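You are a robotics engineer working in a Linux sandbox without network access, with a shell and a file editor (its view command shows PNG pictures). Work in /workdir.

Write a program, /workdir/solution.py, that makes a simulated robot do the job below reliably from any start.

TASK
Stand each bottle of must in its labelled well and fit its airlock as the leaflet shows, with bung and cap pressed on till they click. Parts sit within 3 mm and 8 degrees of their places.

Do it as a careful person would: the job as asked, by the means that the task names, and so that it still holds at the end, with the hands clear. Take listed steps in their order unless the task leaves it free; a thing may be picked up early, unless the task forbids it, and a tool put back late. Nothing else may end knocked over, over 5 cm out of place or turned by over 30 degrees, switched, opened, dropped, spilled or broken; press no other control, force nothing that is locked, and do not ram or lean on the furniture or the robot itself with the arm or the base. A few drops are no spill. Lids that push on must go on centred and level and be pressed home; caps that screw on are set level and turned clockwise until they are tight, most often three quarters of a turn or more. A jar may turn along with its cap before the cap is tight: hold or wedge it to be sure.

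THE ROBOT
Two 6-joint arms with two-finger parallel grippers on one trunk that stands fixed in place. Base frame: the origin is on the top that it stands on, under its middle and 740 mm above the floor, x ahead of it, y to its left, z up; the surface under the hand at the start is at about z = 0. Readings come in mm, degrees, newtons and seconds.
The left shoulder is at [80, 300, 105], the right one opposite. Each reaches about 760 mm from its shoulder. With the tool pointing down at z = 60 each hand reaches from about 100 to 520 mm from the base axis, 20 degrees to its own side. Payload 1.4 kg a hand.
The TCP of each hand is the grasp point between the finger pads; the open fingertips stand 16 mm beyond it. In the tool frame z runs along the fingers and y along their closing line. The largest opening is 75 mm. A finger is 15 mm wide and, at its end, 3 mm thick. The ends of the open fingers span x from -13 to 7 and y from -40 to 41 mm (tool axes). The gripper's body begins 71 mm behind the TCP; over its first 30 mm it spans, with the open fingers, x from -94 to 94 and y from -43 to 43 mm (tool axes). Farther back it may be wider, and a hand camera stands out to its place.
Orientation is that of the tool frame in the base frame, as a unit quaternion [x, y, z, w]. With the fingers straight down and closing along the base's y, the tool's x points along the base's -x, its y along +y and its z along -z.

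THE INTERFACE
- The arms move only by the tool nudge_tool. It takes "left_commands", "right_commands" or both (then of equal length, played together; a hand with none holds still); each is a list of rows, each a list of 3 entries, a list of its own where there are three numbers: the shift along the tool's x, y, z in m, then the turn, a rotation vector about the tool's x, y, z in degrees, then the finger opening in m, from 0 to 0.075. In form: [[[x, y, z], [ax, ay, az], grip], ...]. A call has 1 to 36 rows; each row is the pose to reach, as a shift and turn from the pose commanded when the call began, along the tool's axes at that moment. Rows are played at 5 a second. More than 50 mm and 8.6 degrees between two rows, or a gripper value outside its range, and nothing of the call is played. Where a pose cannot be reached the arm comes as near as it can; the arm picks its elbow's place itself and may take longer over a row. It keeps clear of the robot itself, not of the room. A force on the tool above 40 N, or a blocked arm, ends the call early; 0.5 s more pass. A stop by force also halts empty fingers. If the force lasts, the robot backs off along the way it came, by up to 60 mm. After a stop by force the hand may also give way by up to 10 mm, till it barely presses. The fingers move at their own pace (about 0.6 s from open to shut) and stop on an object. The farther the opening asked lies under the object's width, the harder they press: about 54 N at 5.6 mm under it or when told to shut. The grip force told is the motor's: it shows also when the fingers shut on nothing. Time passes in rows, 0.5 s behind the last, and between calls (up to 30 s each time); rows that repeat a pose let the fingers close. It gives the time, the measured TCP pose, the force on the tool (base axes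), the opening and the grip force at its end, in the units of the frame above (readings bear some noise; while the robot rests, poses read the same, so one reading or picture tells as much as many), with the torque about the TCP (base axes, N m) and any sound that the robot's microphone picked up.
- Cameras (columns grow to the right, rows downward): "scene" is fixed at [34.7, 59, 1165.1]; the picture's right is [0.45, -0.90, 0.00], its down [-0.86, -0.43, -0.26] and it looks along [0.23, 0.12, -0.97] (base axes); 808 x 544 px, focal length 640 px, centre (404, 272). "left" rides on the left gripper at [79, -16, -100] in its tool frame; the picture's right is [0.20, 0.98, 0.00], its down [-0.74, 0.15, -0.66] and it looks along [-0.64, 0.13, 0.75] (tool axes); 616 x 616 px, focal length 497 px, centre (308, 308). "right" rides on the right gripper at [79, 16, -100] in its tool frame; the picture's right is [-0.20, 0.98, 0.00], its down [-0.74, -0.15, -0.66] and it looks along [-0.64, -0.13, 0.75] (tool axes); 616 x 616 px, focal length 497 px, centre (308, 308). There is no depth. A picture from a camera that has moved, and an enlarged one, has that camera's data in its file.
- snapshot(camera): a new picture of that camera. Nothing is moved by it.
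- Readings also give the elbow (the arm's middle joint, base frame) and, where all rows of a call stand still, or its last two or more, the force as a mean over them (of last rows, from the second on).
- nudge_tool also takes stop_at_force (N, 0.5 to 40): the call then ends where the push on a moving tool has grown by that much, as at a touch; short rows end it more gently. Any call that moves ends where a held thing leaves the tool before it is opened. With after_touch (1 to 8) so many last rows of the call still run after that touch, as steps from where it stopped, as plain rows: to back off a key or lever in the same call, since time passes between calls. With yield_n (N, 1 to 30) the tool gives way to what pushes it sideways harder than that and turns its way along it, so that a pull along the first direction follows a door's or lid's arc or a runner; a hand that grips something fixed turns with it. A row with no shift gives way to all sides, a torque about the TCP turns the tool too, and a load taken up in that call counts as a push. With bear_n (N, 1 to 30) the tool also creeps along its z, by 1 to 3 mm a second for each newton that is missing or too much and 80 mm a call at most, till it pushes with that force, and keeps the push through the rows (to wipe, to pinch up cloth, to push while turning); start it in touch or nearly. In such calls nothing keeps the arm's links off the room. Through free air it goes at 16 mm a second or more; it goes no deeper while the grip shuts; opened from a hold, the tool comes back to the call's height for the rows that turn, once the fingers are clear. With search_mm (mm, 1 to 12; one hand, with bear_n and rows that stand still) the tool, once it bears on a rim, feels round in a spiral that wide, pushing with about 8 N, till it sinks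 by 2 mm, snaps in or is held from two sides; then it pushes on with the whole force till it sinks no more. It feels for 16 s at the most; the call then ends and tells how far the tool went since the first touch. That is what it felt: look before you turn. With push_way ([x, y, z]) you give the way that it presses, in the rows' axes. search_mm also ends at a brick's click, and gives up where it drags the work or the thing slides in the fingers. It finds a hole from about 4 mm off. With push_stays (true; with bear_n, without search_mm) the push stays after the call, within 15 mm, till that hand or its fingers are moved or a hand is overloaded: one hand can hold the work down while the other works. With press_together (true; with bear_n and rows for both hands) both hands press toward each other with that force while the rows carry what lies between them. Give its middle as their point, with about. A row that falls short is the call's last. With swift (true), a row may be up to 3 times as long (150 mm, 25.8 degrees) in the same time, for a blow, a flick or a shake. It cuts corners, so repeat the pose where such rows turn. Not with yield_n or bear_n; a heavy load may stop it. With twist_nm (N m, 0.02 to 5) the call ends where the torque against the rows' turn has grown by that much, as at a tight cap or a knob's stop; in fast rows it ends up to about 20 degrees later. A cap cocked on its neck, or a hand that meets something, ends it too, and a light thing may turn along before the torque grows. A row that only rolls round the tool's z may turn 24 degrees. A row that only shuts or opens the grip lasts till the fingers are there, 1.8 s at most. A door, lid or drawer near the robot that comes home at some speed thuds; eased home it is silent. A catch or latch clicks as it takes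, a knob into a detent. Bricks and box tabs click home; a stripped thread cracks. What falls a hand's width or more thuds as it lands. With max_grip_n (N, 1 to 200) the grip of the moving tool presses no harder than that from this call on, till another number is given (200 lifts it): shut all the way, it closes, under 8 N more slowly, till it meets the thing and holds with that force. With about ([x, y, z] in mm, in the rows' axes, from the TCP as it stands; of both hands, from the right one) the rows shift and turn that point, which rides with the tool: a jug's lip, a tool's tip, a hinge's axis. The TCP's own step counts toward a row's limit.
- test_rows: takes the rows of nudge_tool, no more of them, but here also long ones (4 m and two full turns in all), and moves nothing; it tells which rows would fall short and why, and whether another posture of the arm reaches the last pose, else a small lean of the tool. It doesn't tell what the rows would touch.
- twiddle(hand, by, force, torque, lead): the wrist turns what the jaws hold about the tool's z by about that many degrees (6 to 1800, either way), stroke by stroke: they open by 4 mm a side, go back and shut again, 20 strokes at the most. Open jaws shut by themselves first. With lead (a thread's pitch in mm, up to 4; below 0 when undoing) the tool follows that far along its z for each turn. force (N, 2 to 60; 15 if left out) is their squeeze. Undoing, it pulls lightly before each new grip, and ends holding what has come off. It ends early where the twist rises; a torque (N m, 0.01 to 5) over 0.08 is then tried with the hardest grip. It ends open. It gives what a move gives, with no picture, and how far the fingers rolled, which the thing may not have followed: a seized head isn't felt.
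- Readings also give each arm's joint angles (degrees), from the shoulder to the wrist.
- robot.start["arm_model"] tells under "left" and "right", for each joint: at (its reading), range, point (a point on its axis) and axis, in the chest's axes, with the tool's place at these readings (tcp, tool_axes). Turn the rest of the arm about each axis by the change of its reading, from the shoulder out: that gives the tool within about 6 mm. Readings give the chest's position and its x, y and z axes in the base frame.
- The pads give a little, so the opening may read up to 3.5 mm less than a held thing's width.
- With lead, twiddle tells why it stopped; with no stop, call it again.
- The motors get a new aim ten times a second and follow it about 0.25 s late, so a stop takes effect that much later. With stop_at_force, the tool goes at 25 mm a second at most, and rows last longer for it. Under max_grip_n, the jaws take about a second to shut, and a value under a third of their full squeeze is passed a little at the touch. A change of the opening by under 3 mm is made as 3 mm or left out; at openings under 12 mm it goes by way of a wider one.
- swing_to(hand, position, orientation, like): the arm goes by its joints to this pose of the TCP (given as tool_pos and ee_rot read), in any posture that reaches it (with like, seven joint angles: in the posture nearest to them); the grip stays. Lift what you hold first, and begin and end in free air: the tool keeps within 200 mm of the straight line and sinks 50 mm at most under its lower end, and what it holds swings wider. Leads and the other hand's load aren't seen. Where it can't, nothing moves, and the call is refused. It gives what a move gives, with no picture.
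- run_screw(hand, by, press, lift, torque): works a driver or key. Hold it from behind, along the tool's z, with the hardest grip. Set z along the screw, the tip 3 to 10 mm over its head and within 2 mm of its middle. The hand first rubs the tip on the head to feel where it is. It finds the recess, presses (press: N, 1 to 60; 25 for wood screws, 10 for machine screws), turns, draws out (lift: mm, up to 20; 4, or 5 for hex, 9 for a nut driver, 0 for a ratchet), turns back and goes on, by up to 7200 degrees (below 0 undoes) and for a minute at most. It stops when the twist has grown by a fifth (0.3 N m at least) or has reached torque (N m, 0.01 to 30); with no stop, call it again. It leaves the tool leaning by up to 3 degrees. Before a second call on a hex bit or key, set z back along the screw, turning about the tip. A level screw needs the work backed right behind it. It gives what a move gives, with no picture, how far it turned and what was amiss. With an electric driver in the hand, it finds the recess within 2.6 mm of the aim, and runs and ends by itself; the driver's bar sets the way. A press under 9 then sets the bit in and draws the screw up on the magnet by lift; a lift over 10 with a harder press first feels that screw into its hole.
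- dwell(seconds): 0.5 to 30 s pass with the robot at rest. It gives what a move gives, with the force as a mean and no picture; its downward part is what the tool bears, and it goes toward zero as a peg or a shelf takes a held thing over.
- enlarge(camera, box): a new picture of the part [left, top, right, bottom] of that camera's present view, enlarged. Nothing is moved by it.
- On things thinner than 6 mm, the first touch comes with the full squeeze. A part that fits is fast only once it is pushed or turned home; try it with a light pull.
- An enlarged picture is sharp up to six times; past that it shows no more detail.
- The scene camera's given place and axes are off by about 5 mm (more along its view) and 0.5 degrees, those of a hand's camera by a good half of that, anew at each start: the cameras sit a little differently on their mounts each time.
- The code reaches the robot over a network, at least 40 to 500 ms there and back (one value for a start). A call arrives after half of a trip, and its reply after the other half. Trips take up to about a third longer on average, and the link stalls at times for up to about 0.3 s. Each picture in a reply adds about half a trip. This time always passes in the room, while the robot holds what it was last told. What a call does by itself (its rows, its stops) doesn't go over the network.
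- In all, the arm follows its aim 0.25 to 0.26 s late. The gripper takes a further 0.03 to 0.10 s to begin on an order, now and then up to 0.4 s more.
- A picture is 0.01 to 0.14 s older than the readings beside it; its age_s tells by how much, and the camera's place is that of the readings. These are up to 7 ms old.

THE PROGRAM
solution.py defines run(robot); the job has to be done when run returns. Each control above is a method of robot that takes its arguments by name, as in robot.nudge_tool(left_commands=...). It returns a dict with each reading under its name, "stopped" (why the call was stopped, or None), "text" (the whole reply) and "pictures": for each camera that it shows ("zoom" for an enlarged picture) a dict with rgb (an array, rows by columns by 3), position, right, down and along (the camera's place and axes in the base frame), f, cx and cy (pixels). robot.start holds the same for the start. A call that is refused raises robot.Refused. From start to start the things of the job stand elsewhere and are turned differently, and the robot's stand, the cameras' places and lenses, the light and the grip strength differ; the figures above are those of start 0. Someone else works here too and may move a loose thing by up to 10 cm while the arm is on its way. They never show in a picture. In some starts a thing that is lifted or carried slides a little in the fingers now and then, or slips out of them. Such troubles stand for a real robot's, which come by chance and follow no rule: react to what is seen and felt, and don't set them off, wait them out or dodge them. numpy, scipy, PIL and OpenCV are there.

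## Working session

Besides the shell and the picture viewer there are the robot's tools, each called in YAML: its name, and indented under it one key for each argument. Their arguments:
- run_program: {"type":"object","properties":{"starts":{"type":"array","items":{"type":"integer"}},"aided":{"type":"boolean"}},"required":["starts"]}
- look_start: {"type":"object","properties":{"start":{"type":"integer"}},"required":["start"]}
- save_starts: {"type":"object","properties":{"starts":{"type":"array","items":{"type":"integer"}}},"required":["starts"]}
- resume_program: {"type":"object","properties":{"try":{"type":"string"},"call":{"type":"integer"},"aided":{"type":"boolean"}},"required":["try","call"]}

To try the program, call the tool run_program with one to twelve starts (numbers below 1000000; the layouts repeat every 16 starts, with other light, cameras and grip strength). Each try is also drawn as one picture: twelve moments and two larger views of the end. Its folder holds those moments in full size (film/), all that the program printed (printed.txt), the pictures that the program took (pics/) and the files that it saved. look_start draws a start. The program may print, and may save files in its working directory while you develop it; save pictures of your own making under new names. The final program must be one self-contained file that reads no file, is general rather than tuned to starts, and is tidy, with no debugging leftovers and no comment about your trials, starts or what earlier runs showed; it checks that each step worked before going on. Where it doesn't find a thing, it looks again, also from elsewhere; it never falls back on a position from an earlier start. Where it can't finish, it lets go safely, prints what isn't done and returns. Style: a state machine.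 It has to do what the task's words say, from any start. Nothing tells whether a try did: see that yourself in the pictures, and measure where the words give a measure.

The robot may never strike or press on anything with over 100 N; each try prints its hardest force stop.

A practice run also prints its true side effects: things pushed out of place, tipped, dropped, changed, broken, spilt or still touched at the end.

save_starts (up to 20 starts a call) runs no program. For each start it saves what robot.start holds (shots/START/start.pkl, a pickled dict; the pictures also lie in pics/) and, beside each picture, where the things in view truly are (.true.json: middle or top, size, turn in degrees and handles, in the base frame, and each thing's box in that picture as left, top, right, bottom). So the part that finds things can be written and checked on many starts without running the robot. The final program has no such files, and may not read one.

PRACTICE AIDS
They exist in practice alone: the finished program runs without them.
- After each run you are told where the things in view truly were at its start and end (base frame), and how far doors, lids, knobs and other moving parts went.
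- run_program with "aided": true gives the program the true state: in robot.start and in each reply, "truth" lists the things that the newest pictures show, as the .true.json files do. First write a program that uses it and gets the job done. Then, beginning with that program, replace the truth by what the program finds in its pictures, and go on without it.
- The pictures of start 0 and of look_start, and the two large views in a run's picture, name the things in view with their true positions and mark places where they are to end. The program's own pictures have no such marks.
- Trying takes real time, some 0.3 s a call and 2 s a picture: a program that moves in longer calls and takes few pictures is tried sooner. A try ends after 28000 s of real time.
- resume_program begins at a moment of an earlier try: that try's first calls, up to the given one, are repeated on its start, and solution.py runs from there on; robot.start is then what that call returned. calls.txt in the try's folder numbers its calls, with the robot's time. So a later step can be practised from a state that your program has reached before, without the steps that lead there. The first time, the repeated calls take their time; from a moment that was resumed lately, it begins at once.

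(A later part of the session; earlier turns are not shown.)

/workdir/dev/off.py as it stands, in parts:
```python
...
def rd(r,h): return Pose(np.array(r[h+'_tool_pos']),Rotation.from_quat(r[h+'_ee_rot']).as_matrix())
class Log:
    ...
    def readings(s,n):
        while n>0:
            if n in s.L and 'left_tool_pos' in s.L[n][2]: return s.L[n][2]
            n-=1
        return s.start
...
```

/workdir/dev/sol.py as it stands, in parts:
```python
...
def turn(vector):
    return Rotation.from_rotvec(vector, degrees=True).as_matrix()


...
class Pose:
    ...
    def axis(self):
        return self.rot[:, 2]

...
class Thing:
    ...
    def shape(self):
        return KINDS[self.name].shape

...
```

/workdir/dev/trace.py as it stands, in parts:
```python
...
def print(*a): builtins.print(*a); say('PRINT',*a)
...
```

```bash
cd /workdir; cat src/75_grasp.py src/77_world.py src/78_choose.py
```

```text
# ---------------------------------------------------------------------------------------------
# The pieces, and the ways in which a hand can meet them
# ---------------------------------------------------------------------------------------------

@dataclass(frozen=True, eq=False)
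class Piece:
    """How a piece is held and how it sits on what is below it."""
    shape: object
    pad: tuple              # the point of the pads (tool x, z) that holds it
    height: float           # the place on its axis that lies there
    width: float
    squeeze: float          # N
    seat: float             # its foot's height over the bottle's foot
    entry: float            # how far over its seat it first meets the piece below
    clear: float            # how far over its seat it passes everything below
    shown: object           # what shows of it when it is seated
    below: object           # what shows of the piece below
    weight: float = 0.1     # N
    clicks: bool = False
    play: bool = False      # it sits with play, so the hand has to centre it

    @property
    def opening(self):
        return self.width + 18.0

    def grip(self, tilt):
        """Its pose in tool axes when its axis and the fingers make this angle."""
        rot = tool_rot(0.0, tilt).T
        return Pose(np.array([self.pad[0], 0.0, self.pad[1]]) - self.height * rot[:, 2], rot)


STEPS = ("bottle", "bung", "cup", "bell", "cap")
PIECES = {
    **dict.fromkeys(FLAVOURS, Piece(BOTTLE, (-3, 3), 137, 33, 60, 0, 28, 28, Portion(BOTTLE, 40), HOLDER,
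                                    weight=4.5, play=True)),
    "bung": Piece(BUNG, (0, 12), 25.5, 32, 25, 126, 16, 16, Portion(BUNG), BOTTLE, clicks=True),
    "cup": Piece(CUP, (-2, 6), 43, 34, 25, 134, 20, 20, Portion(CUP, 20), BUNG),
    "bell": Piece(BELL, (0, 12), 29.5, 19, 20, 168.3, 30, 30, Portion(BELL, 20), Portion(CUP, 20), play=True),
    "cap": Piece(CAP, (-1, 9), 16.5, 41, 25, 182, 8, 20, Portion(CAP), Portion(CUP, 20, 10), clicks=True),
}
TILTS = np.arange(-56, 141, 7)
SPINS = np.arange(-180.0, 180.0, 7.5)
STAND_OFF, CLOSE_OFF, RETREAT, LEEWAY = 80.0, 45.0, 38.0, 20.0


def pick_moves(stand_off):
    """The tool's ways from a stance: (up, back along the fingers, gap needed there)."""
    return (0, 0, 2), (0, 30, 4), (0.5 * stand_off + 5, 0, 4), (0, stand_off, 0.15 * stand_off)


def fit_moves(piece):
    return (0, 0, 3), (0, RETREAT, 4), (piece.clear + 5, 0, 4), (piece.clear + LEEWAY, 0, 10)


def backed(tool, distance):
    return tool.shifted(-distance * tool.axis)


@dataclass
class Stance:
    """The tool's pose when a hand holds a piece at some place, how awkward that is,
    and how far there is room for the hand above and behind it."""
    hand: str
    tilt: float
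    tool: Pose
    cost: float
    above: float
    behind: float


def stances(room, piece, part, moves, failed, tilts=TILTS, spins=SPINS):
    """The best stance for each tilt at which the hand can meet a piece, by (hand, tilt).
    Those like the stances that have failed cost more."""
    hand, moves = room.hand, np.array(moves, float)
    grips = [piece.grip(tilt).inverse() for tilt in tilts]
    spun = part.rot @ about(2, spins)
    pos = np.vstack([part.pos + spun @ grip.pos for grip in grips])
    rot = np.vstack([spun @ grip.rot for grip in grips])
    shifts = moves[:, 0, None, None] * UP - moves[:, 1, None, None] * rot[..., 2]
    q = inverse(hand, pos + shifts, np.broadcast_to(rot, shifts.shape + (3,)))
    slack, wrist = room.arm.slack(q), room.arm.wrist_room(q).min(0)
    fine = (slack[0] > 1.5) & (slack.min(0) > -2.5) & (wrist > 34) & (abs(rot[:, 2, 1]) < 0.15) & (rot[:, 2, 2] < 0.2)
    if not fine.any():
        return {}
    q, pos, rot, tilt = q[:, fine], pos[fine], rot[fine], np.repeat(tilts, len(spins))[fine]
    slack, wrist = slack.min(0)[fine], wrist[fine]
    spare = (room.gap(q, hand_balls(hand, piece.opening), low=True) - moves[:, 2:]).min(0)
    eyes = (pos + shifts[[0, -1]][:, fine]) + rot @ hand_balls(hand, 0)[-1, :3]
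    heights = np.linspace(max(piece.height - 45, 4), piece.shape.top, 3)
    hidden = 1 - room.open_to(eyes[..., None, :], part.along(heights[:, None])).mean((0, 2))
    cost = ((np.maximum(16 - spare, 0) / 5) ** 2 + (np.maximum(16 - slack, 0) / 6) ** 2 + 8 * hidden
            + (np.maximum(90 - wrist, 0) / 25) ** 2 + 15 * ((slack < 1.5) | (wrist < 48))
            + ((q[0, :, 4] - 90) / 35) ** 2 + (q[0, :, 5] / 70) ** 2 + (rot[:, 2, 1] / 0.1) ** 2)
    for stance in failed:
        if stance.hand == hand and norm(stance.tool.pos - part.along(piece.height)) < 30:
            cost += 3.0 + 12.0 * (rot[:, :, 2] @ stance.tool.axis > np.cos(np.radians(16)))
    found = {}
    for k in np.argsort(-cost):
        if spare[k] > 0:
            found[hand, tilt[k]] = Stance(hand, tilt[k], Pose(pos[k], rot[k]), cost[k], *moves[:, :2].max(0))
    return found


# ---------------------------------------------------------------------------------------------
# The map of the table
# ---------------------------------------------------------------------------------------------

TABLE = lattice(range(30, 720, 3), range(-780, 880, 3), [0])
CELLS = spaced(TABLE, 30) + 20 * UP


def within_reach(hand):
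    """For each cell, how well this hand could work there, from 0 to 1."""
    reach = norm(CELLS - arm_root(hand))
    return (CELLS[:, 0] > 50) * (reach > 140) * np.clip((720 - reach) / 200, 0, 1)


def near(places, distance):
    """Which cells lie within this distance of any of the places."""
    return (norm((CELLS[:, None] - np.reshape(places, (-1, 3)))[..., :2]) < distance).any(1)


def cells_shown(view):
    return view.covers(CELLS) & view.shows(view.project(CELLS[:, None] + arc(20, 0, count=6))).all(1)


def parking_places(arm, eye, aside, above):
    """Joint angles that hold an arm so far to its own side and its hand so high, and the cells that each hides from eye."""
    q = np.array(list(itertools.product(range(-50, 51, 25), range(-60, 1, 15), range(35, 136, 25),
                                        range(-70, 51, 30), REST[4:5], REST[5:])), float)
    centres, radii = body_balls(arm.hand, q, hand_balls(arm.hand, WIDE_OPEN)[::3])
    x, y, z = centres[..., 0], centres[..., 1] * SIDE[arm.hand], centres[..., 2]
    fine = ((x - radii > -300) & (x + radii < 480) & (y - radii > aside) & (y + radii < 415)).all(1)
    fine &= ((z - radii)[:, :16] > above).all(1) & arm.usable(q, 6.0) & (q[:, 1:4].sum(1) > 15)
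    offsets = centres[fine] - eye
    along = offsets @ unit(CELLS - eye).T
    return q[fine], (norm(offsets)[..., None] ** 2 - along ** 2 < (radii[:, None] + 15) ** 2).any(1)


def hulls_of(things):
    return [cloud for thing in things for cloud in thing.hulls()]


def grounded(view, thing):
    """A thing found in a view, set square on the table where its line of sight meets it."""
    pose = view.eye @ thing.pose
    pivot = pose.along(thing.shape.pivot)
    if pose.axis[2] < 0.7:
        rest = Pose(np.zeros(3), about(2, heading(pose.axis))) @ LYING[thing.name].rest
    else:
        rest = Pose(np.zeros(3), about(2, heading(pose.rot[:, 0])))
    ray, resting = pivot - view.eye.pos, rest.along(thing.shape.pivot)
    shift = pivot + (resting[2] - pivot[2]) / min(ray[2], -0.2 * norm(ray)) * ray - resting
    return Thing(thing.name, rest.shifted(shift * [1, 1, 0]), thing.quality, view.blur(pivot), not view.close)


def same(thing, other):
    gate = 6 + 1.5 * np.hypot(thing.blur, other.blur)
    return thing.lying == other.lying and any(norm(pose.along(thing.shape.top / 2) - other.middle) < gate
                                              for pose in look_alikes(thing.pose))


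def combined(new, old):
    """One thing from two sightings of it; the sharper one tells its place."""
    sharper = new if new.blur <= old.blur else old
    return replace(sharper, quality=max(new.quality, old.quality), overhead=new.overhead or old.overhead)


class World:
    """What stands where: the holder with what is built in its wells, and everything else.
    interest: for each cell, how likely it is to hide something."""

    def __init__(self, leaflet=None):
        self.leaflet, self.holder = leaflet, None
        self.others = []
        self.wells = {}
        self.built = dict.fromkeys(FLAVOURS, 0)
        self.misses = []
        self.interest = np.maximum(*map(within_reach, SIDE))

    @contextmanager
    def grown(self, flavours, height):
        """Within this block these stacks count as built up to so many pieces."""
        built = self.built
        self.built = {**built, **dict.fromkeys(flavours, height)}
        try:
            yield
        finally:
            self.built = built

    def name(self, flavour, step):
        return STEPS[step] if step else flavour

    def seat(self, flavour, step):
        height = WELL_FLOOR + PIECES[self.name(flavour, step)].seat
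        return Pose(self.holder.pose.apply([self.wells[flavour], 0, height]))

    def support(self, flavour, step):
        """The thing on which the piece of this step sits."""
        step -= 1 + (STEPS[step] == "cap")
        return self.holder if step < 0 else Thing(self.name(flavour, step), self.seat(flavour, step))

    def standing_on(self, flavour, step):
        """What already stands on that thing."""
        return self.stack(flavour)[3:] if step else self.stacks()

    def stack(self, flavour):
        return [Thing(self.name(flavour, step), self.seat(flavour, step)) for step in range(self.built[flavour])]

    def stacks(self, without=None):
        return [thing for flavour in FLAVOURS if flavour != without for thing in self.stack(flavour)]

    def things(self, without=None):
        """Everything but one loose thing, or but the stack of one flavour."""
        return [thing for thing in [self.leaflet, self.holder, *self.others, *self.stacks(without)]
                if thing not in (None, without)]

    def loose(self, *names):
        return [thing for thing in self.others if thing.name in names]

    def likeliest(self, name):
        return sorted(self.loose(name), key=self.trust, reverse=True)[:self.expected(name)]

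    def expected(self, name):
        """How many things of this name should lie about."""
        return KINDS[name].count - sum(thing.name == name for thing in self.stacks())

    def missing(self):
        """The names of the things that are not all known for sure."""
        names = [name for name in PIECES if sum(self.trust(thing) > 0.3 for thing in self.loose(name)) < self.expected(name)]
        return names if self.holder is not None and self.holder.quality > 0.55 else names + ["holder"]

    def doubtful(self):
        """The things that may be among the missing ones."""
        missing = self.missing()
        return [thing for thing in self.things() if thing.name in missing and (thing is self.holder or self.trust(thing) <= 0.3)]

    def sides(self):
        """The range of y that is known to be free of walls."""
        places = [0.0] + [thing.pose.pos[1] for thing in self.loose(*PIECES) if thing.quality > 0.4]
        return min(-430.0, min(places) - 130), max(430.0, max(places) + 130)

    def trust(self, thing):
        """Things that a hand has looked for in vain count less."""
        return thing.quality * 0.6 ** sum(name == thing.name and norm(place - thing.middle) < 20
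                                          for name, place in self.misses)

    def lose(self, thing):
        """Strikes out a thing that a hand has not found in its place."""
        self.others.remove(thing)
        self.misses.append((thing.name, thing.middle))
        self.interest[near(thing.middle, 130)] = 3.0

    def hide_fixed(self, view):
        """Masks the leaflet, which shows pictures of the pieces, and what has been built."""
        if self.leaflet is not None:
            view.hide([self.leaflet.pose.apply(easel_face((-210, 210), (0, 1)))], 6)
        view.hide(hulls_of(self.stacks()), 8)

    def spot(self, view):
        """Notes with a view the things that it shows, in its camera's axes."""
        places = TABLE[view.covers(TABLE + 20 * UP)]
        with view.masking():
            self.hide_fixed(view)
            holders = detect(view, [KINDS["holder"]], places, 0.25)[:1]
            with view.masking():
                view.hide(hulls_of(holders + [self.holder] * bool(self.wells)))
                racks = detect(view, [KINDS["rack"]], places, 0.2)
            bottles = detect(view, [KINDS[name] for name in FLAVOURS if self.expected(name)], places, 0.15)
            with view.masking():
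                view.hide(hulls_of(bottles), 2)
                parts = detect(view, [kind for kind in PART_KINDS if self.expected(kind.name)], places, 0.25)
            for thing in holders + bottles + parts if view.close else ():
                thing.pose = locate(view, thing.shape, thing.pose, 6.0, 3.0).pose
        view.found = [replace(thing, pose=view.eye.inverse() @ thing.pose) for thing in racks + holders + bottles + parts]
        view.maps.clear()

    def merge(self, view):
        """Keeps the likeliest of the things that a view shows and of those known before."""
        found = [grounded(view, thing) for thing in view.found]
        for thing in found:
            if thing.name == "holder":
                self.merge_holder(thing)
        with view.masking():
            self.hide_fixed(view)
            for name in ("rack", *PIECES):
                things = [thing for thing in found if thing.name == name]
                for old in self.loose(name):
                    twin = next((thing for thing in things if same(thing, old)), None)
                    if twin is not None:
                        things.remove(twin)
                    elif name in PIECES and (view.close or old.overhead) and self.in_plain_sight(view, old):
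                        old.quality *= 0.5
                    self.others[self.others.index(old)] = old if twin is None else combined(twin, old)
                ranked = sorted(self.loose(name) + things, key=self.trust, reverse=True)
                self.others = [thing for thing in self.others if thing.name != name]
                self.others += [thing for rank, thing in enumerate(ranked) if self.trust(thing)
                                > (0.15 if rank < self.expected(name) else 0.45 if name in PIECES else 1.0)]
            view.hide(hulls_of(self.loose(*FLAVOURS)))
            self.interest[cells_shown(view)] *= 0.25 if view.close else np.clip(view.blur(CELLS.mean(0)) / 25, 0.1, 0.7)
            self.interest[view.covers(CELLS)] *= 0.4 if view.close else 1.0

    def in_plain_sight(self, view, thing):
        points = np.vstack(thing.hulls())
        nearer = [other for other in self.things(thing) if other.shape in (BOTTLE, HOLDER)
                  and norm(other.middle - view.eye.pos) < norm(thing.middle - view.eye.pos)]
        with view.masking():
            view.hide(hulls_of(nearer), 2)
            return (view.covers(points) & view.shows(view.project(points))).mean() > 0.95

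    def merge_holder(self, new):
        """The holder is taken to be elsewhere only if it shows there well, or better than before."""
        old = self.holder or new
        if new.pose.rot[:, 0] @ old.pose.rot[:, 0] < 0:
            new.pose = new.pose @ Pose(np.zeros(3), about(2, 180.0))
        if same(new, old) and angle_between(new.pose.rot[:, 0], old.pose.rot[:, 0]) < 6:
            self.holder = combined(new, old)
        elif new.quality > min(old.quality, 0.55):
            self.holder = new

    def review(self, view):
        self.spot(view)
        self.merge(view)

    def read_wells(self, view):
        """Learns which must belongs in which well, if enough of the labels show."""
        with view.masking():
            view.hide(hulls_of(self.loose(*PIECES)), 4)
            result = locate(view, HOLDER, self.holder.pose, 14.0, 2.0)
            wells = read_labels(view, result.pose) if result.support > 0.6 else {}
        if len(wells) >= (2 if view.close and self.holder.quality > 0.55 else 3):
            spare = iter(well for well in WELLS if well not in wells.values())
            self.wells = {flavour: wells[flavour] if flavour in wells else next(spare) for flavour in FLAVOURS}
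            self.holder.quality = max(self.holder.quality, 0.7)


# ---------------------------------------------------------------------------------------------
# Choosing the next move
# ---------------------------------------------------------------------------------------------

RELAY_COST = 14.0


@dataclass
class Move:
    """A thing goes from one stance to another: onto the stack of a flavour, or to a spot on the table."""
    thing: Thing
    pick: Stance
    put: Stance
    goal: Pose
    flavour: str
    cost: float


def least_cost(ways):
    return min([stance.cost for stance in ways.values()], default=99.0)


def cheapest(moves):
    return min(moves, key=lambda move: move.cost, default=None)


class Planner:
    def __init__(self, world, hands):
        self.world, self.hands = world, hands
        self.tried = []

    def room(self, side, without=None, other=None, wary=False):
        """other: balls that stand for the other arm; by default it is taken as it is."""
        other = self.hands[OTHER[side]].body() if other is None else other
        return Room(self.hands[side].arm, self.world.things(without), other, self.world.sides(), wary)

    def free_room(self, side, without=None, wary=False):
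        """The room for an arm once the other is parked."""
        return self.room(side, without, arm_balls(OTHER[side], self.hands[OTHER[side]].parking, 3), wary)

    def lookouts(self, stance, flavour):
        """Joint angles from which the other hand can watch a bottle go into its well, best first."""
        side, seat = OTHER[stance.hand], self.world.seat(flavour, 0)
        tools = stance.tool, stance.tool.shifted(50 * UP), backed(stance.tool, RETREAT)
        room = self.room(side, other=np.vstack([arm_balls(stance.hand, inverse(stance.hand, tool.pos, tool.rot), 3)
                                                for tool in tools]))
        points = np.vstack([seat.apply(np.vstack([arc(38, 34, count=8), arc(25, 75, count=4), arc(25, 125, count=4)])),
                            self.world.holder.pose.apply(lattice((-140, -48, 48, 140), (-46, 46), [44]))])
        return viewpoints(room, self.hands[side].camera, points, (25, 55))

    def ways(self, piece, pose, without, moves, **options):
        """The stances of both hands at a place."""
        found = {}
        for side in SIDE:
            found.update(stances(self.free_room(side, without), piece, pose, moves, self.tried, **options))
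        return found

    def picks(self, thing):
        """The stances in which a thing can be taken; where they are all poor, also those with little room."""
        piece = PIECES[thing.name]
        found = self.ways(piece, thing.pose, thing, pick_moves(STAND_OFF))
        if least_cost(found) > RELAY_COST:
            for key, stance in self.ways(piece, thing.pose, thing, pick_moves(CLOSE_OFF)).items():
                stance.cost += 6.0
                found[key] = min(found.get(key, stance), stance, key=lambda option: option.cost)
        return found

    def seatings(self, flavour, step):
        piece = PIECES[self.world.name(flavour, step)]
        found = self.ways(piece, self.world.seat(flavour, step), flavour, fit_moves(piece),
                          tilts=TILTS[(TILTS > 10) & (TILTS < 96)])
        for stance in found.values():
            stance.cost += min(((stance.tilt - 32) / 12) ** 2, 25.0 if piece.clicks else 6.0)
        for side in SIDE if step == 0 else ():
            own = sorted((stance for stance in found.values() if stance.hand == side), key=lambda stance: stance.cost)
            rating = max([rating for rating, _ in self.lookouts(own[0], flavour)] if own else [], default=0.0)
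            for stance in own:
                stance.cost += 50.0 * max(0.55 - rating, 0.0)
        return found

    def urgent_first(self, flavours, step):
        """The stacks in the order of how much harder they get once the others have grown."""
        losses = {}
        for flavour in flavours:
            now = least_cost(self.seatings(flavour, step))
            with self.world.grown(set(flavours) - {flavour}, step + 1):
                losses[flavour] = least_cost(self.seatings(flavour, step)) - now + 0.1 * now
        return sorted(flavours, key=losses.get, reverse=True)

    def spots(self, thing):
        """Free places on the table, well apart, those that both arms reach easily first."""
        low, high = self.world.sides()
        places = lattice(range(130, 560, 20), np.arange(low + 130, high - 129, 20), [15])
        space = np.min([self.free_room(side, thing).distances(places) for side in SIDE], 0)
        reaches = np.array([norm(places - arm_root(side)) for side in SIDE])
        cost = (np.maximum(110 - space, 0) + 0.5 * np.maximum(reaches.max(0) - 440, 0)
                + np.maximum(260 - reaches.min(0), 0))
        cost[space < thing.shape.radius + 30] = np.inf
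        chosen = []
        while len(chosen) < 10 and np.isfinite(cost.min()):
            chosen.append(places[cost.argmin()] * [1, 1, 0])
            cost[norm(places - places[cost.argmin()]) < 75] = np.inf
        return chosen

    def relays(self, thing):
        """The poses in which a thing could be set down and taken anew, each with its stances.
        A cup is safer lying than standing on its stem."""
        piece, rests, found = PIECES[thing.name], [Pose(np.zeros(3))], []
        if thing.shape is CUP:
            rests += [Pose(np.zeros(3), about(2, yaw)) @ LYING["cup"].rest for yaw in range(0, 360, 45)]
        for spot, rest in itertools.product(self.spots(thing), rests):
            ways = self.ways(piece, rest.shifted(spot), thing, pick_moves(STAND_OFF), spins=SPINS[::2])
            for stance in ways.values():
                stance.cost += 6.0 * (thing.shape is CUP and rest is rests[0])
            found.append((rest.shifted(spot), ways))
        return found

    def best_move(self, thing, picks, flavour, seatings, step):
        """The direct move of a thing, or None."""
        goal = self.world.seat(flavour, step)
        return cheapest(Move(thing, picks[key], seatings[key], goal, flavour, picks[key].cost + seatings[key].cost)
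                        for key in picks if key in seatings)

    def relayed_move(self, thing, picks, seatings):
        """The first move of the best way by one or more spots on the table, or None."""
        relays = [(pose, ways) for pose, ways in self.relays(thing) if ways]
        remaining, moves = {key: stance.cost for key, stance in seatings.items()}, []
        for _ in range(3):
            onward = [min([ways[key].cost + remaining[key] for key in ways if key in remaining], default=np.inf)
                      for _, ways in relays]
            for (pose, ways), rest in zip(relays, onward):
                for key, put in ways.items():
                    cost = put.cost + RELAY_COST + rest
                    remaining[key] = min(remaining.get(key, np.inf), cost)
                    if key in picks and np.isfinite(cost):
                        moves.append(Move(thing, picks[key], put, pose, None, picks[key].cost + cost))
        return cheapest(moves)

    def laying(self, thing, picks):
        """The best move of a thing to a spot on the table from one of these stances, or None."""
        return cheapest(Move(thing, picks[key], ways[key], pose, None, picks[key].cost + ways[key].cost)
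                        for pose, ways in self.relays(thing) for key in picks if key in ways)

    def timely_move(self):
        """A move that brings a piece in before the stacks bar the way to it, or None."""
        for step, name in list(enumerate(STEPS))[1:]:
            for thing in self.world.likeliest(name):
                picks = self.picks(thing)
                with self.world.grown(FLAVOURS, step):
                    later = least_cost(self.picks(thing))
                    move = self.laying(thing, picks) if later > least_cost(picks) + RELAY_COST else None
                if move is not None and move.cost + RELAY_COST < later:
                    return move
        return None

    def choose(self, flavours, step):
        """The next move towards giving these stacks the piece of this step, or None."""
        move = None if self.world.stacks() else self.timely_move()
        if move is not None:
            return move
        for flavour in self.urgent_first(flavours, step):
            name, seatings = self.world.name(flavour, step), self.seatings(flavour, step)
            picks = {thing: self.picks(thing) for thing in self.world.likeliest(name)}
            moves = [self.best_move(thing, picks[thing], flavour, seatings, step) for thing in picks]
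            if seatings and not any(move and move.cost < RELAY_COST for move in moves):
                moves += [self.relayed_move(thing, picks[thing], seatings) for thing in picks if picks[thing]]
            if any(moves):
                return min(filter(None, moves), key=lambda move: move.cost + 4 * (1 - self.world.trust(move.thing)))
        return None
```

```bash
cd /workdir; cat runs/042_start80/printed.txt | head -40; ls runs/042_start80; sed -n '364,374p' runs/042_start80/calls.txt | cut -c1-300; cat dev/off.py | head -60; cat dev/trace.py | head -120
```

```text
Setback in carry: the plum below is not to be seen where it should be
Setback in carry: the bung below is not to be seen where it should be
Setback in carry: the bung below is not to be seen where it should be
Setback in carry: the bung below is not to be seen where it should be
Setback in carry: the bung below is not to be seen where it should be
Setback in carry: the bung below is not to be seen where it should be
Setback in carry: the bung below is not to be seen where it should be
Setback in carry: the bung below is not to be seen where it should be
Setback in carry: the bung below is not to be seen where it should be
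Setback in carry: the bung below is not to be seen where it should be
Not done: the plum must lacks: cup, bell, cap; the grape must lacks: cup, bell, cap; the quince must lacks: cup, bell, cap
calls.txt
dev.txt
film
film.png
fit
log.pkl
map
pics
printed.txt
solution.py
state
views.pkl
364 650.6 s enlarge
365 653.3 s nudge_tool
366 654.7 s nudge_tool
367 657.2 s nudge_tool
368 657.3 s enlarge
369 665.1 s nudge_tool
370 665.2 s enlarge
371 667.7 s nudge_tool
372 667.8 s snapshot
373 667.9 s enlarge
374 668.1 s enlarge
import sys; sys.path.insert(0,'/workdir/dev')
from sol import *
import pickle,json,glob
np.set_printoptions(precision=2,suppress=True,linewidth=170)
def rd(r,h): return Pose(np.array(r[h+'_tool_pos']),Rotation.from_quat(r[h+'_ee_rot']).as_matrix())
class Log:
    def __init__(s,run):
        s.start,L=pickle.load(open(glob.glob('/workdir/runs/%s*'%run)[0]+'/log.pkl','rb')); s.L={n:(c,k,r) for n,c,k,r in L}
        s.dir=glob.glob('/workdir/runs/%s*'%run)[0]; files=[f for f in sorted(glob.glob(s.dir+'/pics/*.png'),key=lambda f:int(f.split('/')[-1].split('_')[0])) if '/000_' not in f]
        s.files=dict(zip([n for n,c,k,r in L if c in('snapshot','enlarge')],files))
    def pic(s,n):
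        p=dict(list(s.L[n][2]['pictures'].values())[0]); p['rgb']=cv2.imdecode(p['rgb'],1) if p['rgb'] is not None else cv2.imread(s.files[n])[...,::-1].copy(); return p
    def readings(s,n):
        while n>0:
            if n in s.L and 'left_tool_pos' in s.L[n][2]: return s.L[n][2]
            n-=1
        return s.start
    def view(s,n,mount_shift=(0,0,0),tint=None):
        h=s.L[n][1]['camera']; p=s.pic(n)
        if h=='scene': v=View(p); v.tint=tint; return v
        r=s.readings(n); tool=rd(r,h); eye=camera_pose(p)
        v=View(p,eye.shifted(tool.rot@np.array(mount_shift,float))); v.tool=tool; v.tint=None if tint is None else np.array(tint)
        v.doubt=np.array([10,10,8,3,3,8]); v.hide([tool.apply(c) for c in Fingers(r[h+'_opening']).hulls()],.7); return v
def draw(v,items,gain=1.2,flip=True):
    im=np.clip(v.rgb[...,::-1]*gain,0,255).astype(np.uint8)
    for shape,pose in items:
        px=traced(v,shape,pose,max(6/v.scale(pose.pos),.3))[1]
        for p in px[v.shows(px)]: cv2.circle(im,tuple(np.round(p*8).astype(int).tolist()),8,(0,255,0),-1,cv2.LINE_AA,3)
    return im[::-1,::-1].copy() if flip else im
def sheet(ims,cols,size,path='/workdir/v/a.png'):
    ims=[cv2.resize(i,(size,size*i.shape[0]//i.shape[1]),interpolation=cv2.INTER_AREA) for i in ims]
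    H=max(i.shape[0] for i in ims); ims=[cv2.copyMakeBorder(i,0,H-i.shape[0],0,0,0) for i in ims]
    ims+=[ims[0]*0]*(-len(ims)%cols); cv2.imwrite(path,np.vstack([np.hstack(ims[i:i+cols]) for i in range(0,len(ims),cols)]))
# ---- development tracing ----
import os, functools
NM={'bottle holder':'holder','airlock holder':'rack','leaflet':'leaflet','rubber bung':'bung','airlock cup':'cup','airlock bell':'bell','airlock cap':'cap','plum must bottle':'plum','grape must bottle':'grape','quince must bottle':'quince'}
def print(*a): builtins.print(*a); say('PRINT',*a)
_last=[None,None]; _depth=[0]; JOB=[None]
def shape_name(s):
    for n in ('BOTTLE','BUNG','CUP','BELL','CAP','HOLDER'):
        if s is globals()[n]: return n
    return '~'+shape_name(s.solid)
def _drawn(f):
    def g(view,shape,pose,*a,**k):
        _depth[0]+=1
        try: r=f(view,shape,pose,*a,**k)
        finally: _depth[0]-=1
        if _depth[0]==0:
            if _last[0] is not view.rgb: _last[:]=view.rgb,np.clip(view.rgb[...,::-1]*1.2,0,255).astype(np.uint8)
            im=_last[1]; px=traced(view,shape,r.pose,max(9/view.scale(r.pose.pos),.3))[1]
            for p in px[view.shows(px)]: cv2.circle(im,tuple(np.round(p*8).astype(int).tolist()),9,(0,255,0),-1,cv2.LINE_AA,3)
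            o=im[::-1,::-1].copy(); cv2.putText(o,'s%.2f'%r.support,(5,50),0,.7,(0,255,255),2); os.makedirs('fit',exist_ok=True); cv2.imwrite('fit/%04d.jpg'%_N[0],o)
            c=shape.pivot
            say('    fit',shape_name(shape),'s%.2f v%.2f'%(r.support,r.sight),'at',r.pose.along(c).round(1),'lean',np.degrees(r.pose.axis[:2]).round(1),'moved %.1f %.1f'%(norm(r.pose.along(c)-pose.along(c)),angle_between(r.pose.axis,pose.axis)))
        return r
    return g
locate=_drawn(locate); track=_drawn(track)
def _after(cls,name,note):
    f=getattr(cls,name)
    @functools.wraps(f)
    def g(self,*a,**k):
        r=f(self,*a,**k); note(self,r,*a,**k); return r
    setattr(cls,name,g)
def _state(name):
    f=getattr(Job,name)
    @functools.wraps(f)
    def g(self):
        JOB[0]=self; say('STATE',name,'t=%.0f'%self.link.readings['time_s'])
        if name=='choose': snap(self)
        if name=='calibrate' and DUMP: dump_views(self)
        if name==STOP_AT[0] and STOP_AT[1](self): return None
        return f(self)
    setattr(Job,name,g)
def _enc(o):
    if isinstance(o,Pose): return ('P',o.pos,o.rot)
    if isinstance(o,Thing): return ('T',o.name,_enc(o.pose),o.quality,o.blur,o.overhead)
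    return {k:_enc(v) for k,v in o.items()} if isinstance(o,dict) else [_enc(v) for v in o] if isinstance(o,(list,tuple)) else o
def _dec(o):
    if isinstance(o,tuple): return Pose(*o[1:]) if o[0]=='P' else Thing(o[1],_dec(o[2]),*o[3:])
    return {k:_dec(v) for k,v in o.items()} if isinstance(o,dict) else [_dec(v) for v in o] if isinstance(o,list) else o
def snap(job):
    os.makedirs('state',exist_ok=True)
    H={s:[{k:v for k,v in vars(o).items() if k not in('link','arm','camera')} for o in (h,h.arm,h.camera)] for s,h in job.hands.items()}
    pickle.dump(_enc([H,vars(job.world),job.hand.side,job.scene.error]),open('state/%04d.pkl'%_N[0],'wb'))
def restore(job,path):
    H,W,side,err=_dec(pickle.load(open(path,'rb')))
    for s,h in job.hands.items():
        for o,d in zip((h,h.arm,h.camera),H[s]): vars(o).update(d)
        h.camera.error=h.arm.zero
    vars(job.world).update(W); job.hand=job.hands[side]; job.scene.error=err
def dump_views(job):
    V=[dict(src='scene' if not v.close else v.camera.arm.hand,told=_enc(v.told),joints=v.joints,rgb=v.rgb.astype(np.float16),hidden=np.packbits(v.hidden>0),optics=(v.focal,v.centre,v.size)) for v in job.views]
    pickle.dump(V,open('views.pkl','wb'))
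for _n in ('prepare','survey','explore','calibrate','search','read_wells','choose','fetch','carry','insert','centre','press','release','verify','lay_down','lift_clear','back_off','finish','look_again','give_up'):
    if hasattr(Job,_n): _state(_n)
def _map(W): return ' '.join('%s%s(%d,%d)%.2f'%(t.name,'~'*int(t.lying),*t.middle[:2],t.quality) for t in [W.holder]+W.others if t)
_prev=[[]]
def _reviewed(W,r,view):
    now=[t for t in [W.holder]+W.others if t]; old=_prev[0]
    new=[t for t in now if not any(n==t.name and norm(m-t.middle)<8 for n,m in old)]; gone=[(n,m) for n,m in old if not any(n==t.name and norm(m-t.middle)<8 for t in now)]
    say('  map +',' '.join('%s%s(%d,%d)%.2f'%(t.name,'~'*int(t.lying),*t.middle[:2],t.quality) for t in new),'-',' '.join('%s(%d,%d)'%(n,*m[:2]) for n,m in gone),'missing',W.missing())
    _prev[0]=[(t.name,t.middle) for t in now]
    im=np.clip(view.rgb[...,::-1],0,255).astype(np.uint8).copy(); im[view.hidden>0]=im[view.hidden>0]//4*3
    for t in now:
        p=view.project(t.middle).astype(int)
        if abs(p).max()<5000: cv2.putText(im,'%s%.1f'%(t.name[:3],t.quality),(int(p[0]),int(p[1])),0,.8,(0,255,0),2)
    os.makedirs('map',exist_ok=True); cv2.imwrite('map/%04d.jpg'%_N[0],im,[1,70])
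_after(World,'review',_reviewed)
_adj=adjust
def adjust(cams,views):
    _adj(cams,views); say('  ADJUST',JOB[0].world.leaflet and JOB[0].world.leaflet.pose.pos,*[c.error.round(1) for c in cams],[len(v.found) for v in views])
_after(Planner,'choose',lambda s,m,*a: say('  MOVE',None if m is None else '%s %s %s tilt %d cost %.1f+%.1f -> %s %s'%(m.thing.name,m.thing.middle.round(),m.pick.hand,m.pick.tilt,m.pick.cost,m.put.cost,m.flavour,m.goal.pos.round())))
_after(Hand,'measure',lambda s,r,*a,**k: say('  measure',r,'opening',s.arm.opening))
_after(Hand,'shut',lambda s,r,*a: say('  shut',s.arm.opening,s.arm.reading('grasp_force'),'lever',s.arm.lever))
_after(Hand,'push',lambda s,r,site,F: say('  push',F,s.arm.reading('contact_force'),s.arm.opening))
_after(Hand,'inspect',lambda s,r,name,site: say('  INSPECT',name,site.miss(r[0],PIECES[name].shown.above)[0],site.beside(r[0])[:2] if name in FLAVOURS else '','ang %.1f'%angle_between(r[0].axis,site.pose.axis),r[1]))
_after(Site,'beside',lambda s,r,*a: say('  beside',r))
_after(Arm,'trim',lambda s,r,point,goal,*a: say('    trim',(s.pose.apply(point)-goal).round(1)))
_after(HandCamera,'calibrate',lambda s,r: say('  calib',s.support,s.mount.pos))
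_after(World,'read_wells',lambda s,r,*a: say('  wells',s.wells))
_after(Arm,'stroke',lambda s,r,q,way,F: say('  stroke',F,s.reading('contact_force'),s.opening))
_after(Hand,'find',lambda s,r,t: say('  FOUND',t.name,(r.along(t.shape.pivot)-t.pose.along(t.shape.pivot)).round(1),'lean',np.degrees(r.axis[:2]).round(1),'blur %.1f'%t.blur))
_sp=World.spot
def _spot(W,view):
    _depth[0]+=1
    try: _sp(W,view)
    finally: _depth[0]-=1
World.spot=_spot
_fo=could_hold
def could_hold(view,pose,fl):
    yaw=np.array([heading(pose.pos-view.eye.pos)]); foot=pose.along(90)-90*UP
    say('  flavour',fl,[[round(float(rating(view,KINDS[f].probes[k:k+1],foot[None],yaw,False)[0]),2) for f in FLAVOURS] for k in (1,0)]); return _fo(view,pose,fl)
RESUME=None; DUMP=False; STOP_AT=(None,None)
def run(robot):
    job=Job(robot)
    try:
        if RESUME:
            restore(job,'/workdir/runs/'+RESUME+'.pkl'); job.prepare=job.choose
        job.run()
    except Exception:
        import traceback; say(traceback.format_exc()); raise
    finally: save_log(robot)
```

```bash
cd /workdir; cat src/20_kin.py; cat dev/devlog.py; cat dev/x6.py
```

```text
# ---------------------------------------------------------------------------------------------
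# The robot's kinematics and shape
# ---------------------------------------------------------------------------------------------

SIDE = {"left": 1.0, "right": -1.0}
OTHER = {"left": "right", "right": "left"}
LIMITS = np.array([[-148, 173], [-88, 118], [2, 175], [-88, 88], [2, 178], [-118, 118]], float)
SHOULDER_OUT, UPPER_ARM, WRIST = 20.0, 264.0, 74.1
FOREARM = np.array([-60.0, 0.0, 245.0])
HAND = np.array([44.0, 0.0, 166.2])
FINGERTIP = np.array([7.0, 0.0, 16.0])
WIDE_OPEN = 75.0
TAUGHT = np.array([0.0, 25.0, 75.0, 80.0, 90.0, 0.0])


def arm_root(hand):
    return np.array([60.0, 300.0 * SIDE[hand], 105.0])


def links(hand, q):
    """Origins and axes of upper arm, forearm, wrist and tool, for joint angles of shape (..., 6)."""
    q, side = np.asarray(q, float), SIDE[hand]
    trunk = about(2, -side * q[..., 0])
    upper = trunk @ about(1, q[..., 1])
    fore = upper @ about(1, q[..., 2])
    wrist = fore @ about(1, q[..., 3])
    tool = wrist @ about(0, -side * (q[..., 4] - 90.0)) @ about(2, -side * q[..., 5])
    shoulder = arm_root(hand) + SHOULDER_OUT * trunk[..., 0]
    elbow = shoulder + UPPER_ARM * upper[..., 2]
    pivot = elbow + fore @ FOREARM
    tcp = pivot + WRIST * wrist[..., 2] + tool @ HAND
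    return (shoulder, upper), (elbow, fore), (pivot, wrist), (tcp, tool)


def forward(hand, q):
    return Pose(*links(hand, q)[3])


def drift(hand, zero):
    """How far joints that lie zero beyond their readings would put the tool off in the posture in which
    its place was taught. The readings make up for this much."""
    return forward(hand, TAUGHT + zero).pos - forward(hand, TAUGHT).pos


def correction(hand, q, zero, bend=0.0):
    """What takes the tool from where it is read to where it is, at the readings q."""
    return forward(hand, q + zero + bend).shifted(-drift(hand, zero)) @ forward(hand, q).inverse()


def inverse(hand, pos, rot):
    """Joint angles for tool poses of any leading shape; NaN where the arm is too short."""
    side = SIDE[hand]
    reach = pos - rot @ HAND - arm_root(hand)
    yaw = np.degrees(np.arctan2(reach[..., 1], reach[..., 0]))
    flat = about(2, -yaw) @ rot
    pitch = np.degrees(np.arctan2(flat[..., 0, 2], flat[..., 2, 2])) % 360.0
    rest = about(1, -pitch) @ flat
    out = norm(reach[..., :2]) - SHOULDER_OUT - WRIST * np.sin(np.radians(pitch))
    high = reach[..., 2] - WRIST * np.cos(np.radians(pitch))
    fore = norm(FOREARM)
    cosine = (out ** 2 + high ** 2 - UPPER_ARM ** 2 - fore ** 2) / (2 * UPPER_ARM * fore)
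    bend = np.arccos(np.where(abs(cosine) <= 1, cosine, np.nan))
    shoulder = np.degrees(np.arctan2(out, high)
                          - np.arctan2(fore * np.sin(bend), UPPER_ARM + fore * np.cos(bend)))
    elbow = np.degrees(bend + np.arctan2(-FOREARM[0], FOREARM[2]))
    return np.stack([-side * yaw, shoulder, elbow, pitch - shoulder - elbow,
                     90.0 - side * np.degrees(np.arctan2(-rest[..., 1, 2], rest[..., 2, 2])),
                     -side * np.degrees(np.arctan2(-rest[..., 0, 1], rest[..., 0, 0]))], -1)


def joint_room(q):
    """Degrees left to the nearest joint limit; a nearly straight elbow counts as a limit."""
    room = np.minimum(q - LIMITS[:, 0], LIMITS[:, 1] - q).min(-1)
    return np.nan_to_num(np.minimum(room, (q[..., 2] - 26.0) / 2), nan=-99.0)


def wrist_offset(hand, q):
    """How far ahead of the arm's first axis its wrist lies; the arm is hard to steer near zero."""
    pivot, wrist = links(hand, q)[2]
    ahead = about(2, -SIDE[hand] * q[..., 0])[..., 0]
    return ((pivot + WRIST * wrist[..., 2] - arm_root(hand)) * ahead).sum(-1)


def jacobian(hand, q):
    """Shift (mm) and turn (degrees) of the tool for one degree of each joint."""
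    here = forward(hand, q)
    pos, rot = links(hand, q + 0.01 * np.eye(6))[3]
    return np.hstack([pos - here.pos, turn_vector(rot @ here.rot.T)]).T / 0.01


def beads(start, end, count):
    """A row of balls (x, y, z, radius) from one ball to another."""
    return np.linspace(np.array(start, float), np.array(end, float), count)


def hand_balls(hand, opening):
    """Balls that cover gripper and camera, in tool axes; the fingers' come first."""
    balls = []
    for sign in (1, -1):
        y = opening / 2
        finger = np.vstack([beads([-1, y + 1.5, 11, 5], [-1, y + 4, -8, 8], 4),
                            beads([-6, y + 8, -20, 11], [-10, y + 22, -54, 19], 3),
                            beads([-17, y + 4, -6, 7], [-48, y + 13, -38, 14], 4),
                            beads([-42, y + 24, -60, 19], [-84, y + 22, -63, 20], 2)])
        balls.append(finger * [1, sign, 1, 1])
    balls += [beads([x, -36, -80, 20], [x, 36, -80, 20], 4) for x in (-10, -44, -78)]
    side = -16 * SIDE[hand]
    balls += [beads([-44, 0, -110, 33], [-44, 0, -166, 35], 3), [[-80, 0, -102, 22]],
              beads([5, side / 4, -112, 9], [58, side, -108, 9], 4), [[83, side, -105, 20]]]
    return np.vstack(balls)


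FINGER_BALLS = 26
ARM_BALLS = (beads([0, 0, 60, 40], [0, 0, 264, 48], 6),
             np.vstack([[[-35, 0, 15, 50], [-72, -26, 0, 36], [-72, 26, 0, 36]],
                        beads([-60, 0, 55, 40], [-60, 0, 245, 42], 6)]),
             np.array([[-38, 0, 74, 38], [-78, 0, 74, 38], [0, 0, 35, 40]], float))


def body_balls(hand, q, tool_balls):
    """Centres (..., n, 3) and radii (n) of the balls of a hand, followed by those of its arm."""
    frames = links(hand, q)
    groups = list(zip((frames[3],) + frames[:3], (tool_balls,) + ARM_BALLS))
    centres = [origin[..., None, :] + balls[:, :3] @ np.swapaxes(axes, -1, -2)
               for (origin, axes), balls in groups]
    return np.concatenate(centres, -2), np.concatenate([balls[:, 3] for _, balls in groups])


# ---- development logging ----
import sys, pickle, builtins, time as _time
sys.path.insert(0,'/workdir/dev')
np.set_printoptions(precision=2,suppress=True,linewidth=170)
_LOG=[]; _out=open('dev.txt','w'); _N=[0]
def say(*a): builtins.print('[%d]'%_N[0],*a,file=_out,flush=True)
_call=Link.call
def _logged(self,control,**k):
    _N[0]+=1
    try: r=_call(self,control,**k)
    except Exception as e: say('EXC',control,repr(e)); raise
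    d=dict(r)
    if 'pictures' in d: d['pictures']={c:{**p,'rgb':cv2.imencode('.png',p['rgb'])[1] if KEEP_PICS else None} for c,p in d['pictures'].items()}
    _LOG.append((_N[0],control,k,d))
    if 'left_tool_pos' in r:
        extra=[l for l in r['text'].split('\n') if not l.startswith(('left_','right_','chest','time_s','stops so far','left joints','right joints','head pan'))]
        if extra or r['stopped']: say('   text:',r['stopped'],extra)
    return r
KEEP_PICS=False
Link.call=_logged
def save_log(robot):
    pickle.dump((robot.start,_LOG),open('log.pkl','wb'))
def truth(link,name=None):
    for n,c,k,r in _LOG[::-1]:
        if 'truth' in r: return [t for t in r['truth'] if name is None or name in t['name']]
    return [t for t in link.robot.start.get('truth',[]) if name is None or name in t['name']]
DUMP=True
```

```bash
cd /workdir; export OMP_NUM_THREADS=1 OPENBLAS_NUM_THREADS=1; cat dev/rs.py; cat > dev/t50.py <<'E'
from off import *
import sys
L=Log(sys.argv[1]); h=sys.argv[2]
for n in map(int,sys.argv[3:]):
    c,k,r=L.L[n]
    if c!='nudge_tool': continue
    print(n,c,{a:b for a,b in k.items() if 'commands' not in a},r['stopped'],r[h+'_tool_pos'],r[h+'_contact_force'],r[h+'_opening'],r.get('heard'))
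    p0=rd(L.readings(n-1),h)
    for row in k.get(h+'_commands',[]):
        p=p0@Pose(np.array(row[0])*1000,turn(row[1]))
        print('   ',p.pos.round(),p.axis.round(2))
E
python3 dev/t50.py 042_start80 left 369; ls runs/042_start80/state | tr '\n' ' '; ls runs/042_start80/film
```

```text
# a Job rebuilt offline from a try's saved state and readings
from off import *
from types import SimpleNamespace as NS
src=open('/workdir/dev/trace.py').read()
exec(src[src.index('def _enc'):src.index('def snap')]+src[src.index('def restore'):src.index('def dump_views')])
ST=pickle.load(open('/workdir/shots/0/start.pkl','rb'))
def job_at(run,n):
    L=Log(run); robot=NS(start=ST,Refused=KeyError,snapshot=lambda camera:ST)
    job=Job(robot); f=max(f for f in glob.glob(L.dir+'/state/*.pkl') if int(f[-8:-4])<=n)
    restore(job,f); job.link.readings=L.readings(n); return job,L
def nearest(job,h):
    a=job.hands[h].body(1); b=job.hands[OTHER[h]].body(1); d=norm(a[:,None,:3]-b[:,:3])-a[:,None,3]-b[:,3]
    i,j=np.unravel_index(d.argmin(),d.shape); return d.min(),i,len(a),a[i],j,b[j]
369 nudge_tool {} None [269.4, 165.8, 206.9] [1.2, 3.6, 0.5] 26.3 None
    [166. 447.  91.] [ 0.04  0.38 -0.93]
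    [171. 445.  94.] [ 0.05  0.37 -0.93]
    [178. 442.  97.] [ 0.07  0.37 -0.93]
    [185. 438. 100.] [ 0.09  0.36 -0.93]
    [194. 433. 105.] [ 0.12  0.35 -0.93]
    [205. 426. 110.] [ 0.15  0.34 -0.93]
    [217. 416. 116.] [ 0.18  0.32 -0.93]
    [229. 405. 123.] [ 0.21  0.3  -0.93]
    [242. 390. 131.] [ 0.25  0.26 -0.93]
    [255. 373. 139.] [ 0.28  0.23 -0.93]
    [261. 363. 143.] [ 0.3   0.21 -0.93]
    [267. 352. 147.] [ 0.31  0.18 -0.93]
    [272. 341. 152.] [ 0.33  0.16 -0.93]
    [277. 330. 156.] [ 0.34  0.13 -0.93]
    [281. 318. 160.] [ 0.35  0.11 -0.93]
    [284. 306. 164.] [ 0.35  0.08 -0.93]
    [287. 294. 168.] [ 0.36  0.06 -0.93]
    [289. 282. 172.] [ 0.36  0.03 -0.93]
    [291. 258. 179.] [ 0.37 -0.02 -0.93]
    [291. 236. 186.] [ 0.36 -0.07 -0.93]
    [289. 215. 192.] [ 0.36 -0.11 -0.93]
    [286. 197. 197.] [ 0.35 -0.15 -0.93]
    [282. 181. 201.] [ 0.33 -0.18 -0.93]
    [278. 169. 205.] [ 0.32 -0.2  -0.92]
    [274. 158. 207.] [ 0.31 -0.22 -0.92]
    [271. 149. 210.] [ 0.3  -0.24 -0.92]
    [267. 142. 212.] [ 0.29 -0.25 -0.92]
    [264. 136. 213.] [ 0.29 -0.26 -0.92]
    [264. 136. 213.] [ 0.29 -0.26 -0.92]
    [264. 136. 213.] [ 0.29 -0.26 -0.92]
    [264. 136. 213.] [ 0.29 -0.26 -0.92]
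    [266. 139. 212.] [ 0.3  -0.26 -0.92]
0071.pkl 0090.pkl 0140.pkl 0194.pkl 0254.pkl 0301.pkl 0348.pkl 0404.pkl 0473.pkl 0544.pkl 0585.pkl 00_0s.png
01_46s.png
02_96s.png
03_188s.png
04_281s.png
05_373s.png
06_551s.png
07_668s.png
08_758s.png
09_842s.png
10_854s.png
11_963s.png
```

```bash
cd /workdir; awk -F'[][]' '$2>=340 && $2<=480' runs/042_start80/dev.txt | grep -v trim | cut -c1-230 | head -90; python3 - <<'E'
import cv2,numpy as np
d='runs/042_start80/'
a=[cv2.imread(d+'fit/0370.jpg'),cv2.imread(d+'film/06_551s.png'),cv2.imread(d+'film/07_668s.png'),cv2.imread(d+'film/08_758s.png')]
print([i.shape for i in a])
a=[cv2.resize(i,(700,int(700*i.shape[0]/i.shape[1]))) for i in a]
H=max(i.shape[0] for i in a); a=[cv2.copyMakeBorder(i,0,H-i.shape[0],0,0,0) for i in a]
cv2.imwrite('v/a.png',np.vstack([np.hstack(a[:2]),np.hstack(a[2:])[:540]]))
E
```

```text
[341]   stroke 15.0 [-1.6, 1.0, 8.1] 29.9
[342]   stroke 18.0 [-1.8, 0.2, 6.7] 29.9
[343]    text: None ['heard: snap']
[343]   stroke 21.0 [-1.0, 0.8, 6.9] 29.9
[344]   push 1.0 [0.3, 0.0, 0.9] 29.9
[344] STATE release t=624
[347] STATE verify t=628
[348]     fit ~BUNG s0.89 v1.00 at [294.3 238.4 149.2] lean [-0.2  0.6] moved 1.6 1.0
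[348]     fit BOTTLE s0.73 v0.41 at [294.3 238.1 115.6] lean [0.7 0.4] moved 1.7 0.2
[348]   INSPECT bung [-0.24  0.04  0.12]  ang 0.9 True
[348] STATE choose t=628
[355]   map +  - bung(474,218) missing []
[355]   MOVE bung [159. 446.  14.] left tilt 21 cost 0.5+1.1 -> plum [271. 141. 136.]
[355] STATE fetch t=628
[357]     fit BUNG s0.88 v1.00 at [156.4 449.7  13.3] lean [-0.1 -1.7] moved 4.3 1.7
[357]   FOUND bung [-2.1  3.7 -0.7] lean [-0.1 -1.7] blur 11.3
[360]     fit BUNG s0.87 v1.00 at [155.9 449.1  13.8] lean [-0.1 -1. ] moved 0.9 0.7
[364]     fit BUNG s0.89 v1.00 at [155.7 448.8  13.7] lean [-0.1 -0.9] moved 0.4 0.1
[366]   shut 27.0 20.9 lever [ 0.49 -0.   12.33]
[368]     fit ~BUNG s0.83 v0.79 at [155.6 446.8  59.8] lean [-0.3 -1.1] moved 1.5 0.2
[368] STATE carry t=657
[370]     fit ~BUNG s0.83 v0.80 at [275.6 172.5 179.4] lean [-0.6 -8.8] moved 2.8 2.1
[370]     fit BOTTLE s0.30 v0.60 at [281.1 168.5 111.8] lean [-0.7 -3.3] moved 29.3 3.4
[370] PRINT Setback in carry: the plum below is not to be seen where it should be
[370] STATE lift_clear t=665
[378]   map +  - bung(158,446) missing ['bung']
[378] STATE carry t=668
[380]     fit ~BUNG s0.81 v0.80 at [271.  145.4 184.6] lean [-0.1 -2.2] moved 2.6 2.2
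[380]     fit BOTTLE s0.66 v0.56 at [259.4 108.3 116.5] lean [0.2 0.6] moved 35.0 0.6
[380]   measure [11.35 37.11 35.09] opening 26.3
[380] STATE insert t=673
[385]     fit ~BUNG s0.84 v0.81 at [260.  108.8 173.3] lean [0.5 0.8] moved 0.1 0.2
[385]     fit BOTTLE s0.69 v0.52 at [259.5 108.3 116.7] lean [0.3 0.9] moved 0.2 0.3
[385]   measure [ 0.15 -0.38 23.12] opening 30.2
[387]     fit ~BUNG s0.81 v0.81 at [260. 109. 170.] lean [0.3 0.7] moved 0.1 0.1
[387]     fit BOTTLE s0.66 v0.54 at [259.7 108.5 116.6] lean [0.4 0.8] moved 0.3 0.2
[387]   measure [-0.08 -0.17 19.82] opening 30.2
[392]     fit ~BUNG s0.87 v0.81 at [258.8 109.5 156.5] lean [0.6 0.6] moved 0.1 0.1
[392]     fit BOTTLE s0.69 v0.48 at [259.8 108.1 116.6] lean [0.7 0.6] moved 0.3 0.3
[392]   measure [-1.46  0.98  6.41] opening 30.2
[394]   push 8.0 [0.4, -0.4, 7.3] 30.2
[395]     fit ~BUNG s0.87 v0.81 at [257.9 110.2 151.6] lean [1.2 0.6] moved 0.2 0.1
[395]     fit BOTTLE s0.71 v0.45 at [259.2 108.7 115.6] lean [1.  0.5] moved 1.3 0.3
[395]   measure [-2.    1.12  2.42] opening 30.2
[395] STATE press t=698
[397]   stroke 15.0 [0.1, -0.9, 9.4] 29.9
[398]   stroke 18.0 [-1.7, 0.8, 8.8] 29.9
[399]    text: None ['heard: snap']
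[399]   stroke 21.0 [0.0, 0.3, 9.9] 29.9
[400]   push 1.0 [-1.2, 0.4, -0.1] 29.9
[400] STATE release t=712
[403] STATE verify t=717
[404]     fit ~BUNG s0.90 v1.00 at [260.1 108.6 150. ] lean [-0.   1.1] moved 1.0 1.2
[404]     fit BOTTLE s0.72 v0.47 at [260.1 108.  116.5] lean [1.1 0.4] moved 1.4 0.1
[404]   INSPECT bung [-0.3   0.14 -0.03]  ang 1.3 True
[404] STATE choose t=717
[411]   map +  -  missing []
[411]   MOVE cup [171. -86.  32.] left tilt 28 cost 0.0+0.1 -> plum [271. 141. 144.]
[411] STATE fetch t=717
[413]     fit CUP s0.79 v1.00 at [167.7 -87.2  36.3] lean [0.5 1.7] moved 5.6 1.8
[413]   FOUND cup [-3.5 -0.9  4.3] lean [0.5 1.7] blur 3.2
[416]     fit CUP s0.98 v1.00 at [167.1 -87.5  35.8] lean [0.5 1.6] moved 0.9 0.1
[421]     fit CUP s0.96 v1.00 at [166.6 -87.4  35.9] lean [0.4 1.6] moved 0.6 0.0
[423]   shut 33.1 26.2 lever [-0.51 -0.    5.4 ]
[425]     fit CUP s0.92 v0.73 at [167.5 -84.4  75. ] lean [1.  0.6] moved 0.3 0.4
[425] STATE carry t=746
[427]     fit CUP s0.91 v0.73 at [270.3 142.4 215.7] lean [-0.2 -0. ] moved 0.1 0.0
[427]     fit BUNG s0.24 v0.95 at [273.4 156.5 148.8] lean [-4.  -7.7] moved 15.3 8.7
[427] PRINT Setback in carry: the bung below is not to be seen where it should be
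[427] STATE lift_clear t=751
[435]   map +  - cup(171,-86) missing ['cup']
[435] STATE carry t=753
[436]     fit CUP s0.91 v0.72 at [270.3 142.2 215.8] lean [-0.2 -0. ] moved 0.1 0.0
[436]     fit BUNG s0.24 v0.87 at [276.  156.8 139.6] lean [-3.2 -3.2] moved 19.3 4.6
[436] PRINT Setback in carry: the bung below is not to be seen where it should be
[436] STATE lift_clear t=753
[444]   map +  -  missing ['cup']
[444] STATE carry t=758
[445]     fit CUP s0.91 v0.72 at [270.4 142.1 216.1] lean [-0.2 -0. ] moved 0.1 0.0
[445]     fit BUNG s0.23 v0.86 at [276.1 156.6 139.3] lean [-2.3 -2.7] moved 19.3 3.6
[445] PRINT Setback in carry: the bung below is not to be seen where it should be
[445] STATE lift_clear t=758
[453]   map +  -  missing ['cup']
[453] STATE carry t=764
[454]     fit CUP s0.91 v0.72 at [270.3 142.4 216.5] lean [-0.3 -0. ] moved 0.1 0.0
[454]     fit BUNG s0.23 v0.85 at [276.  156.6 139.1] lean [-0.  -1.7] moved 19.4 1.7
[454] PRINT Setback in carry: the bung below is not to be seen where it should be
[454] STATE lift_clear t=764
[462]   map +  -  missing ['cup']
[462] STATE lay_down t=769
[(616, 616, 3), (400, 640, 3), (400, 640, 3), (400, 640, 3)]
```

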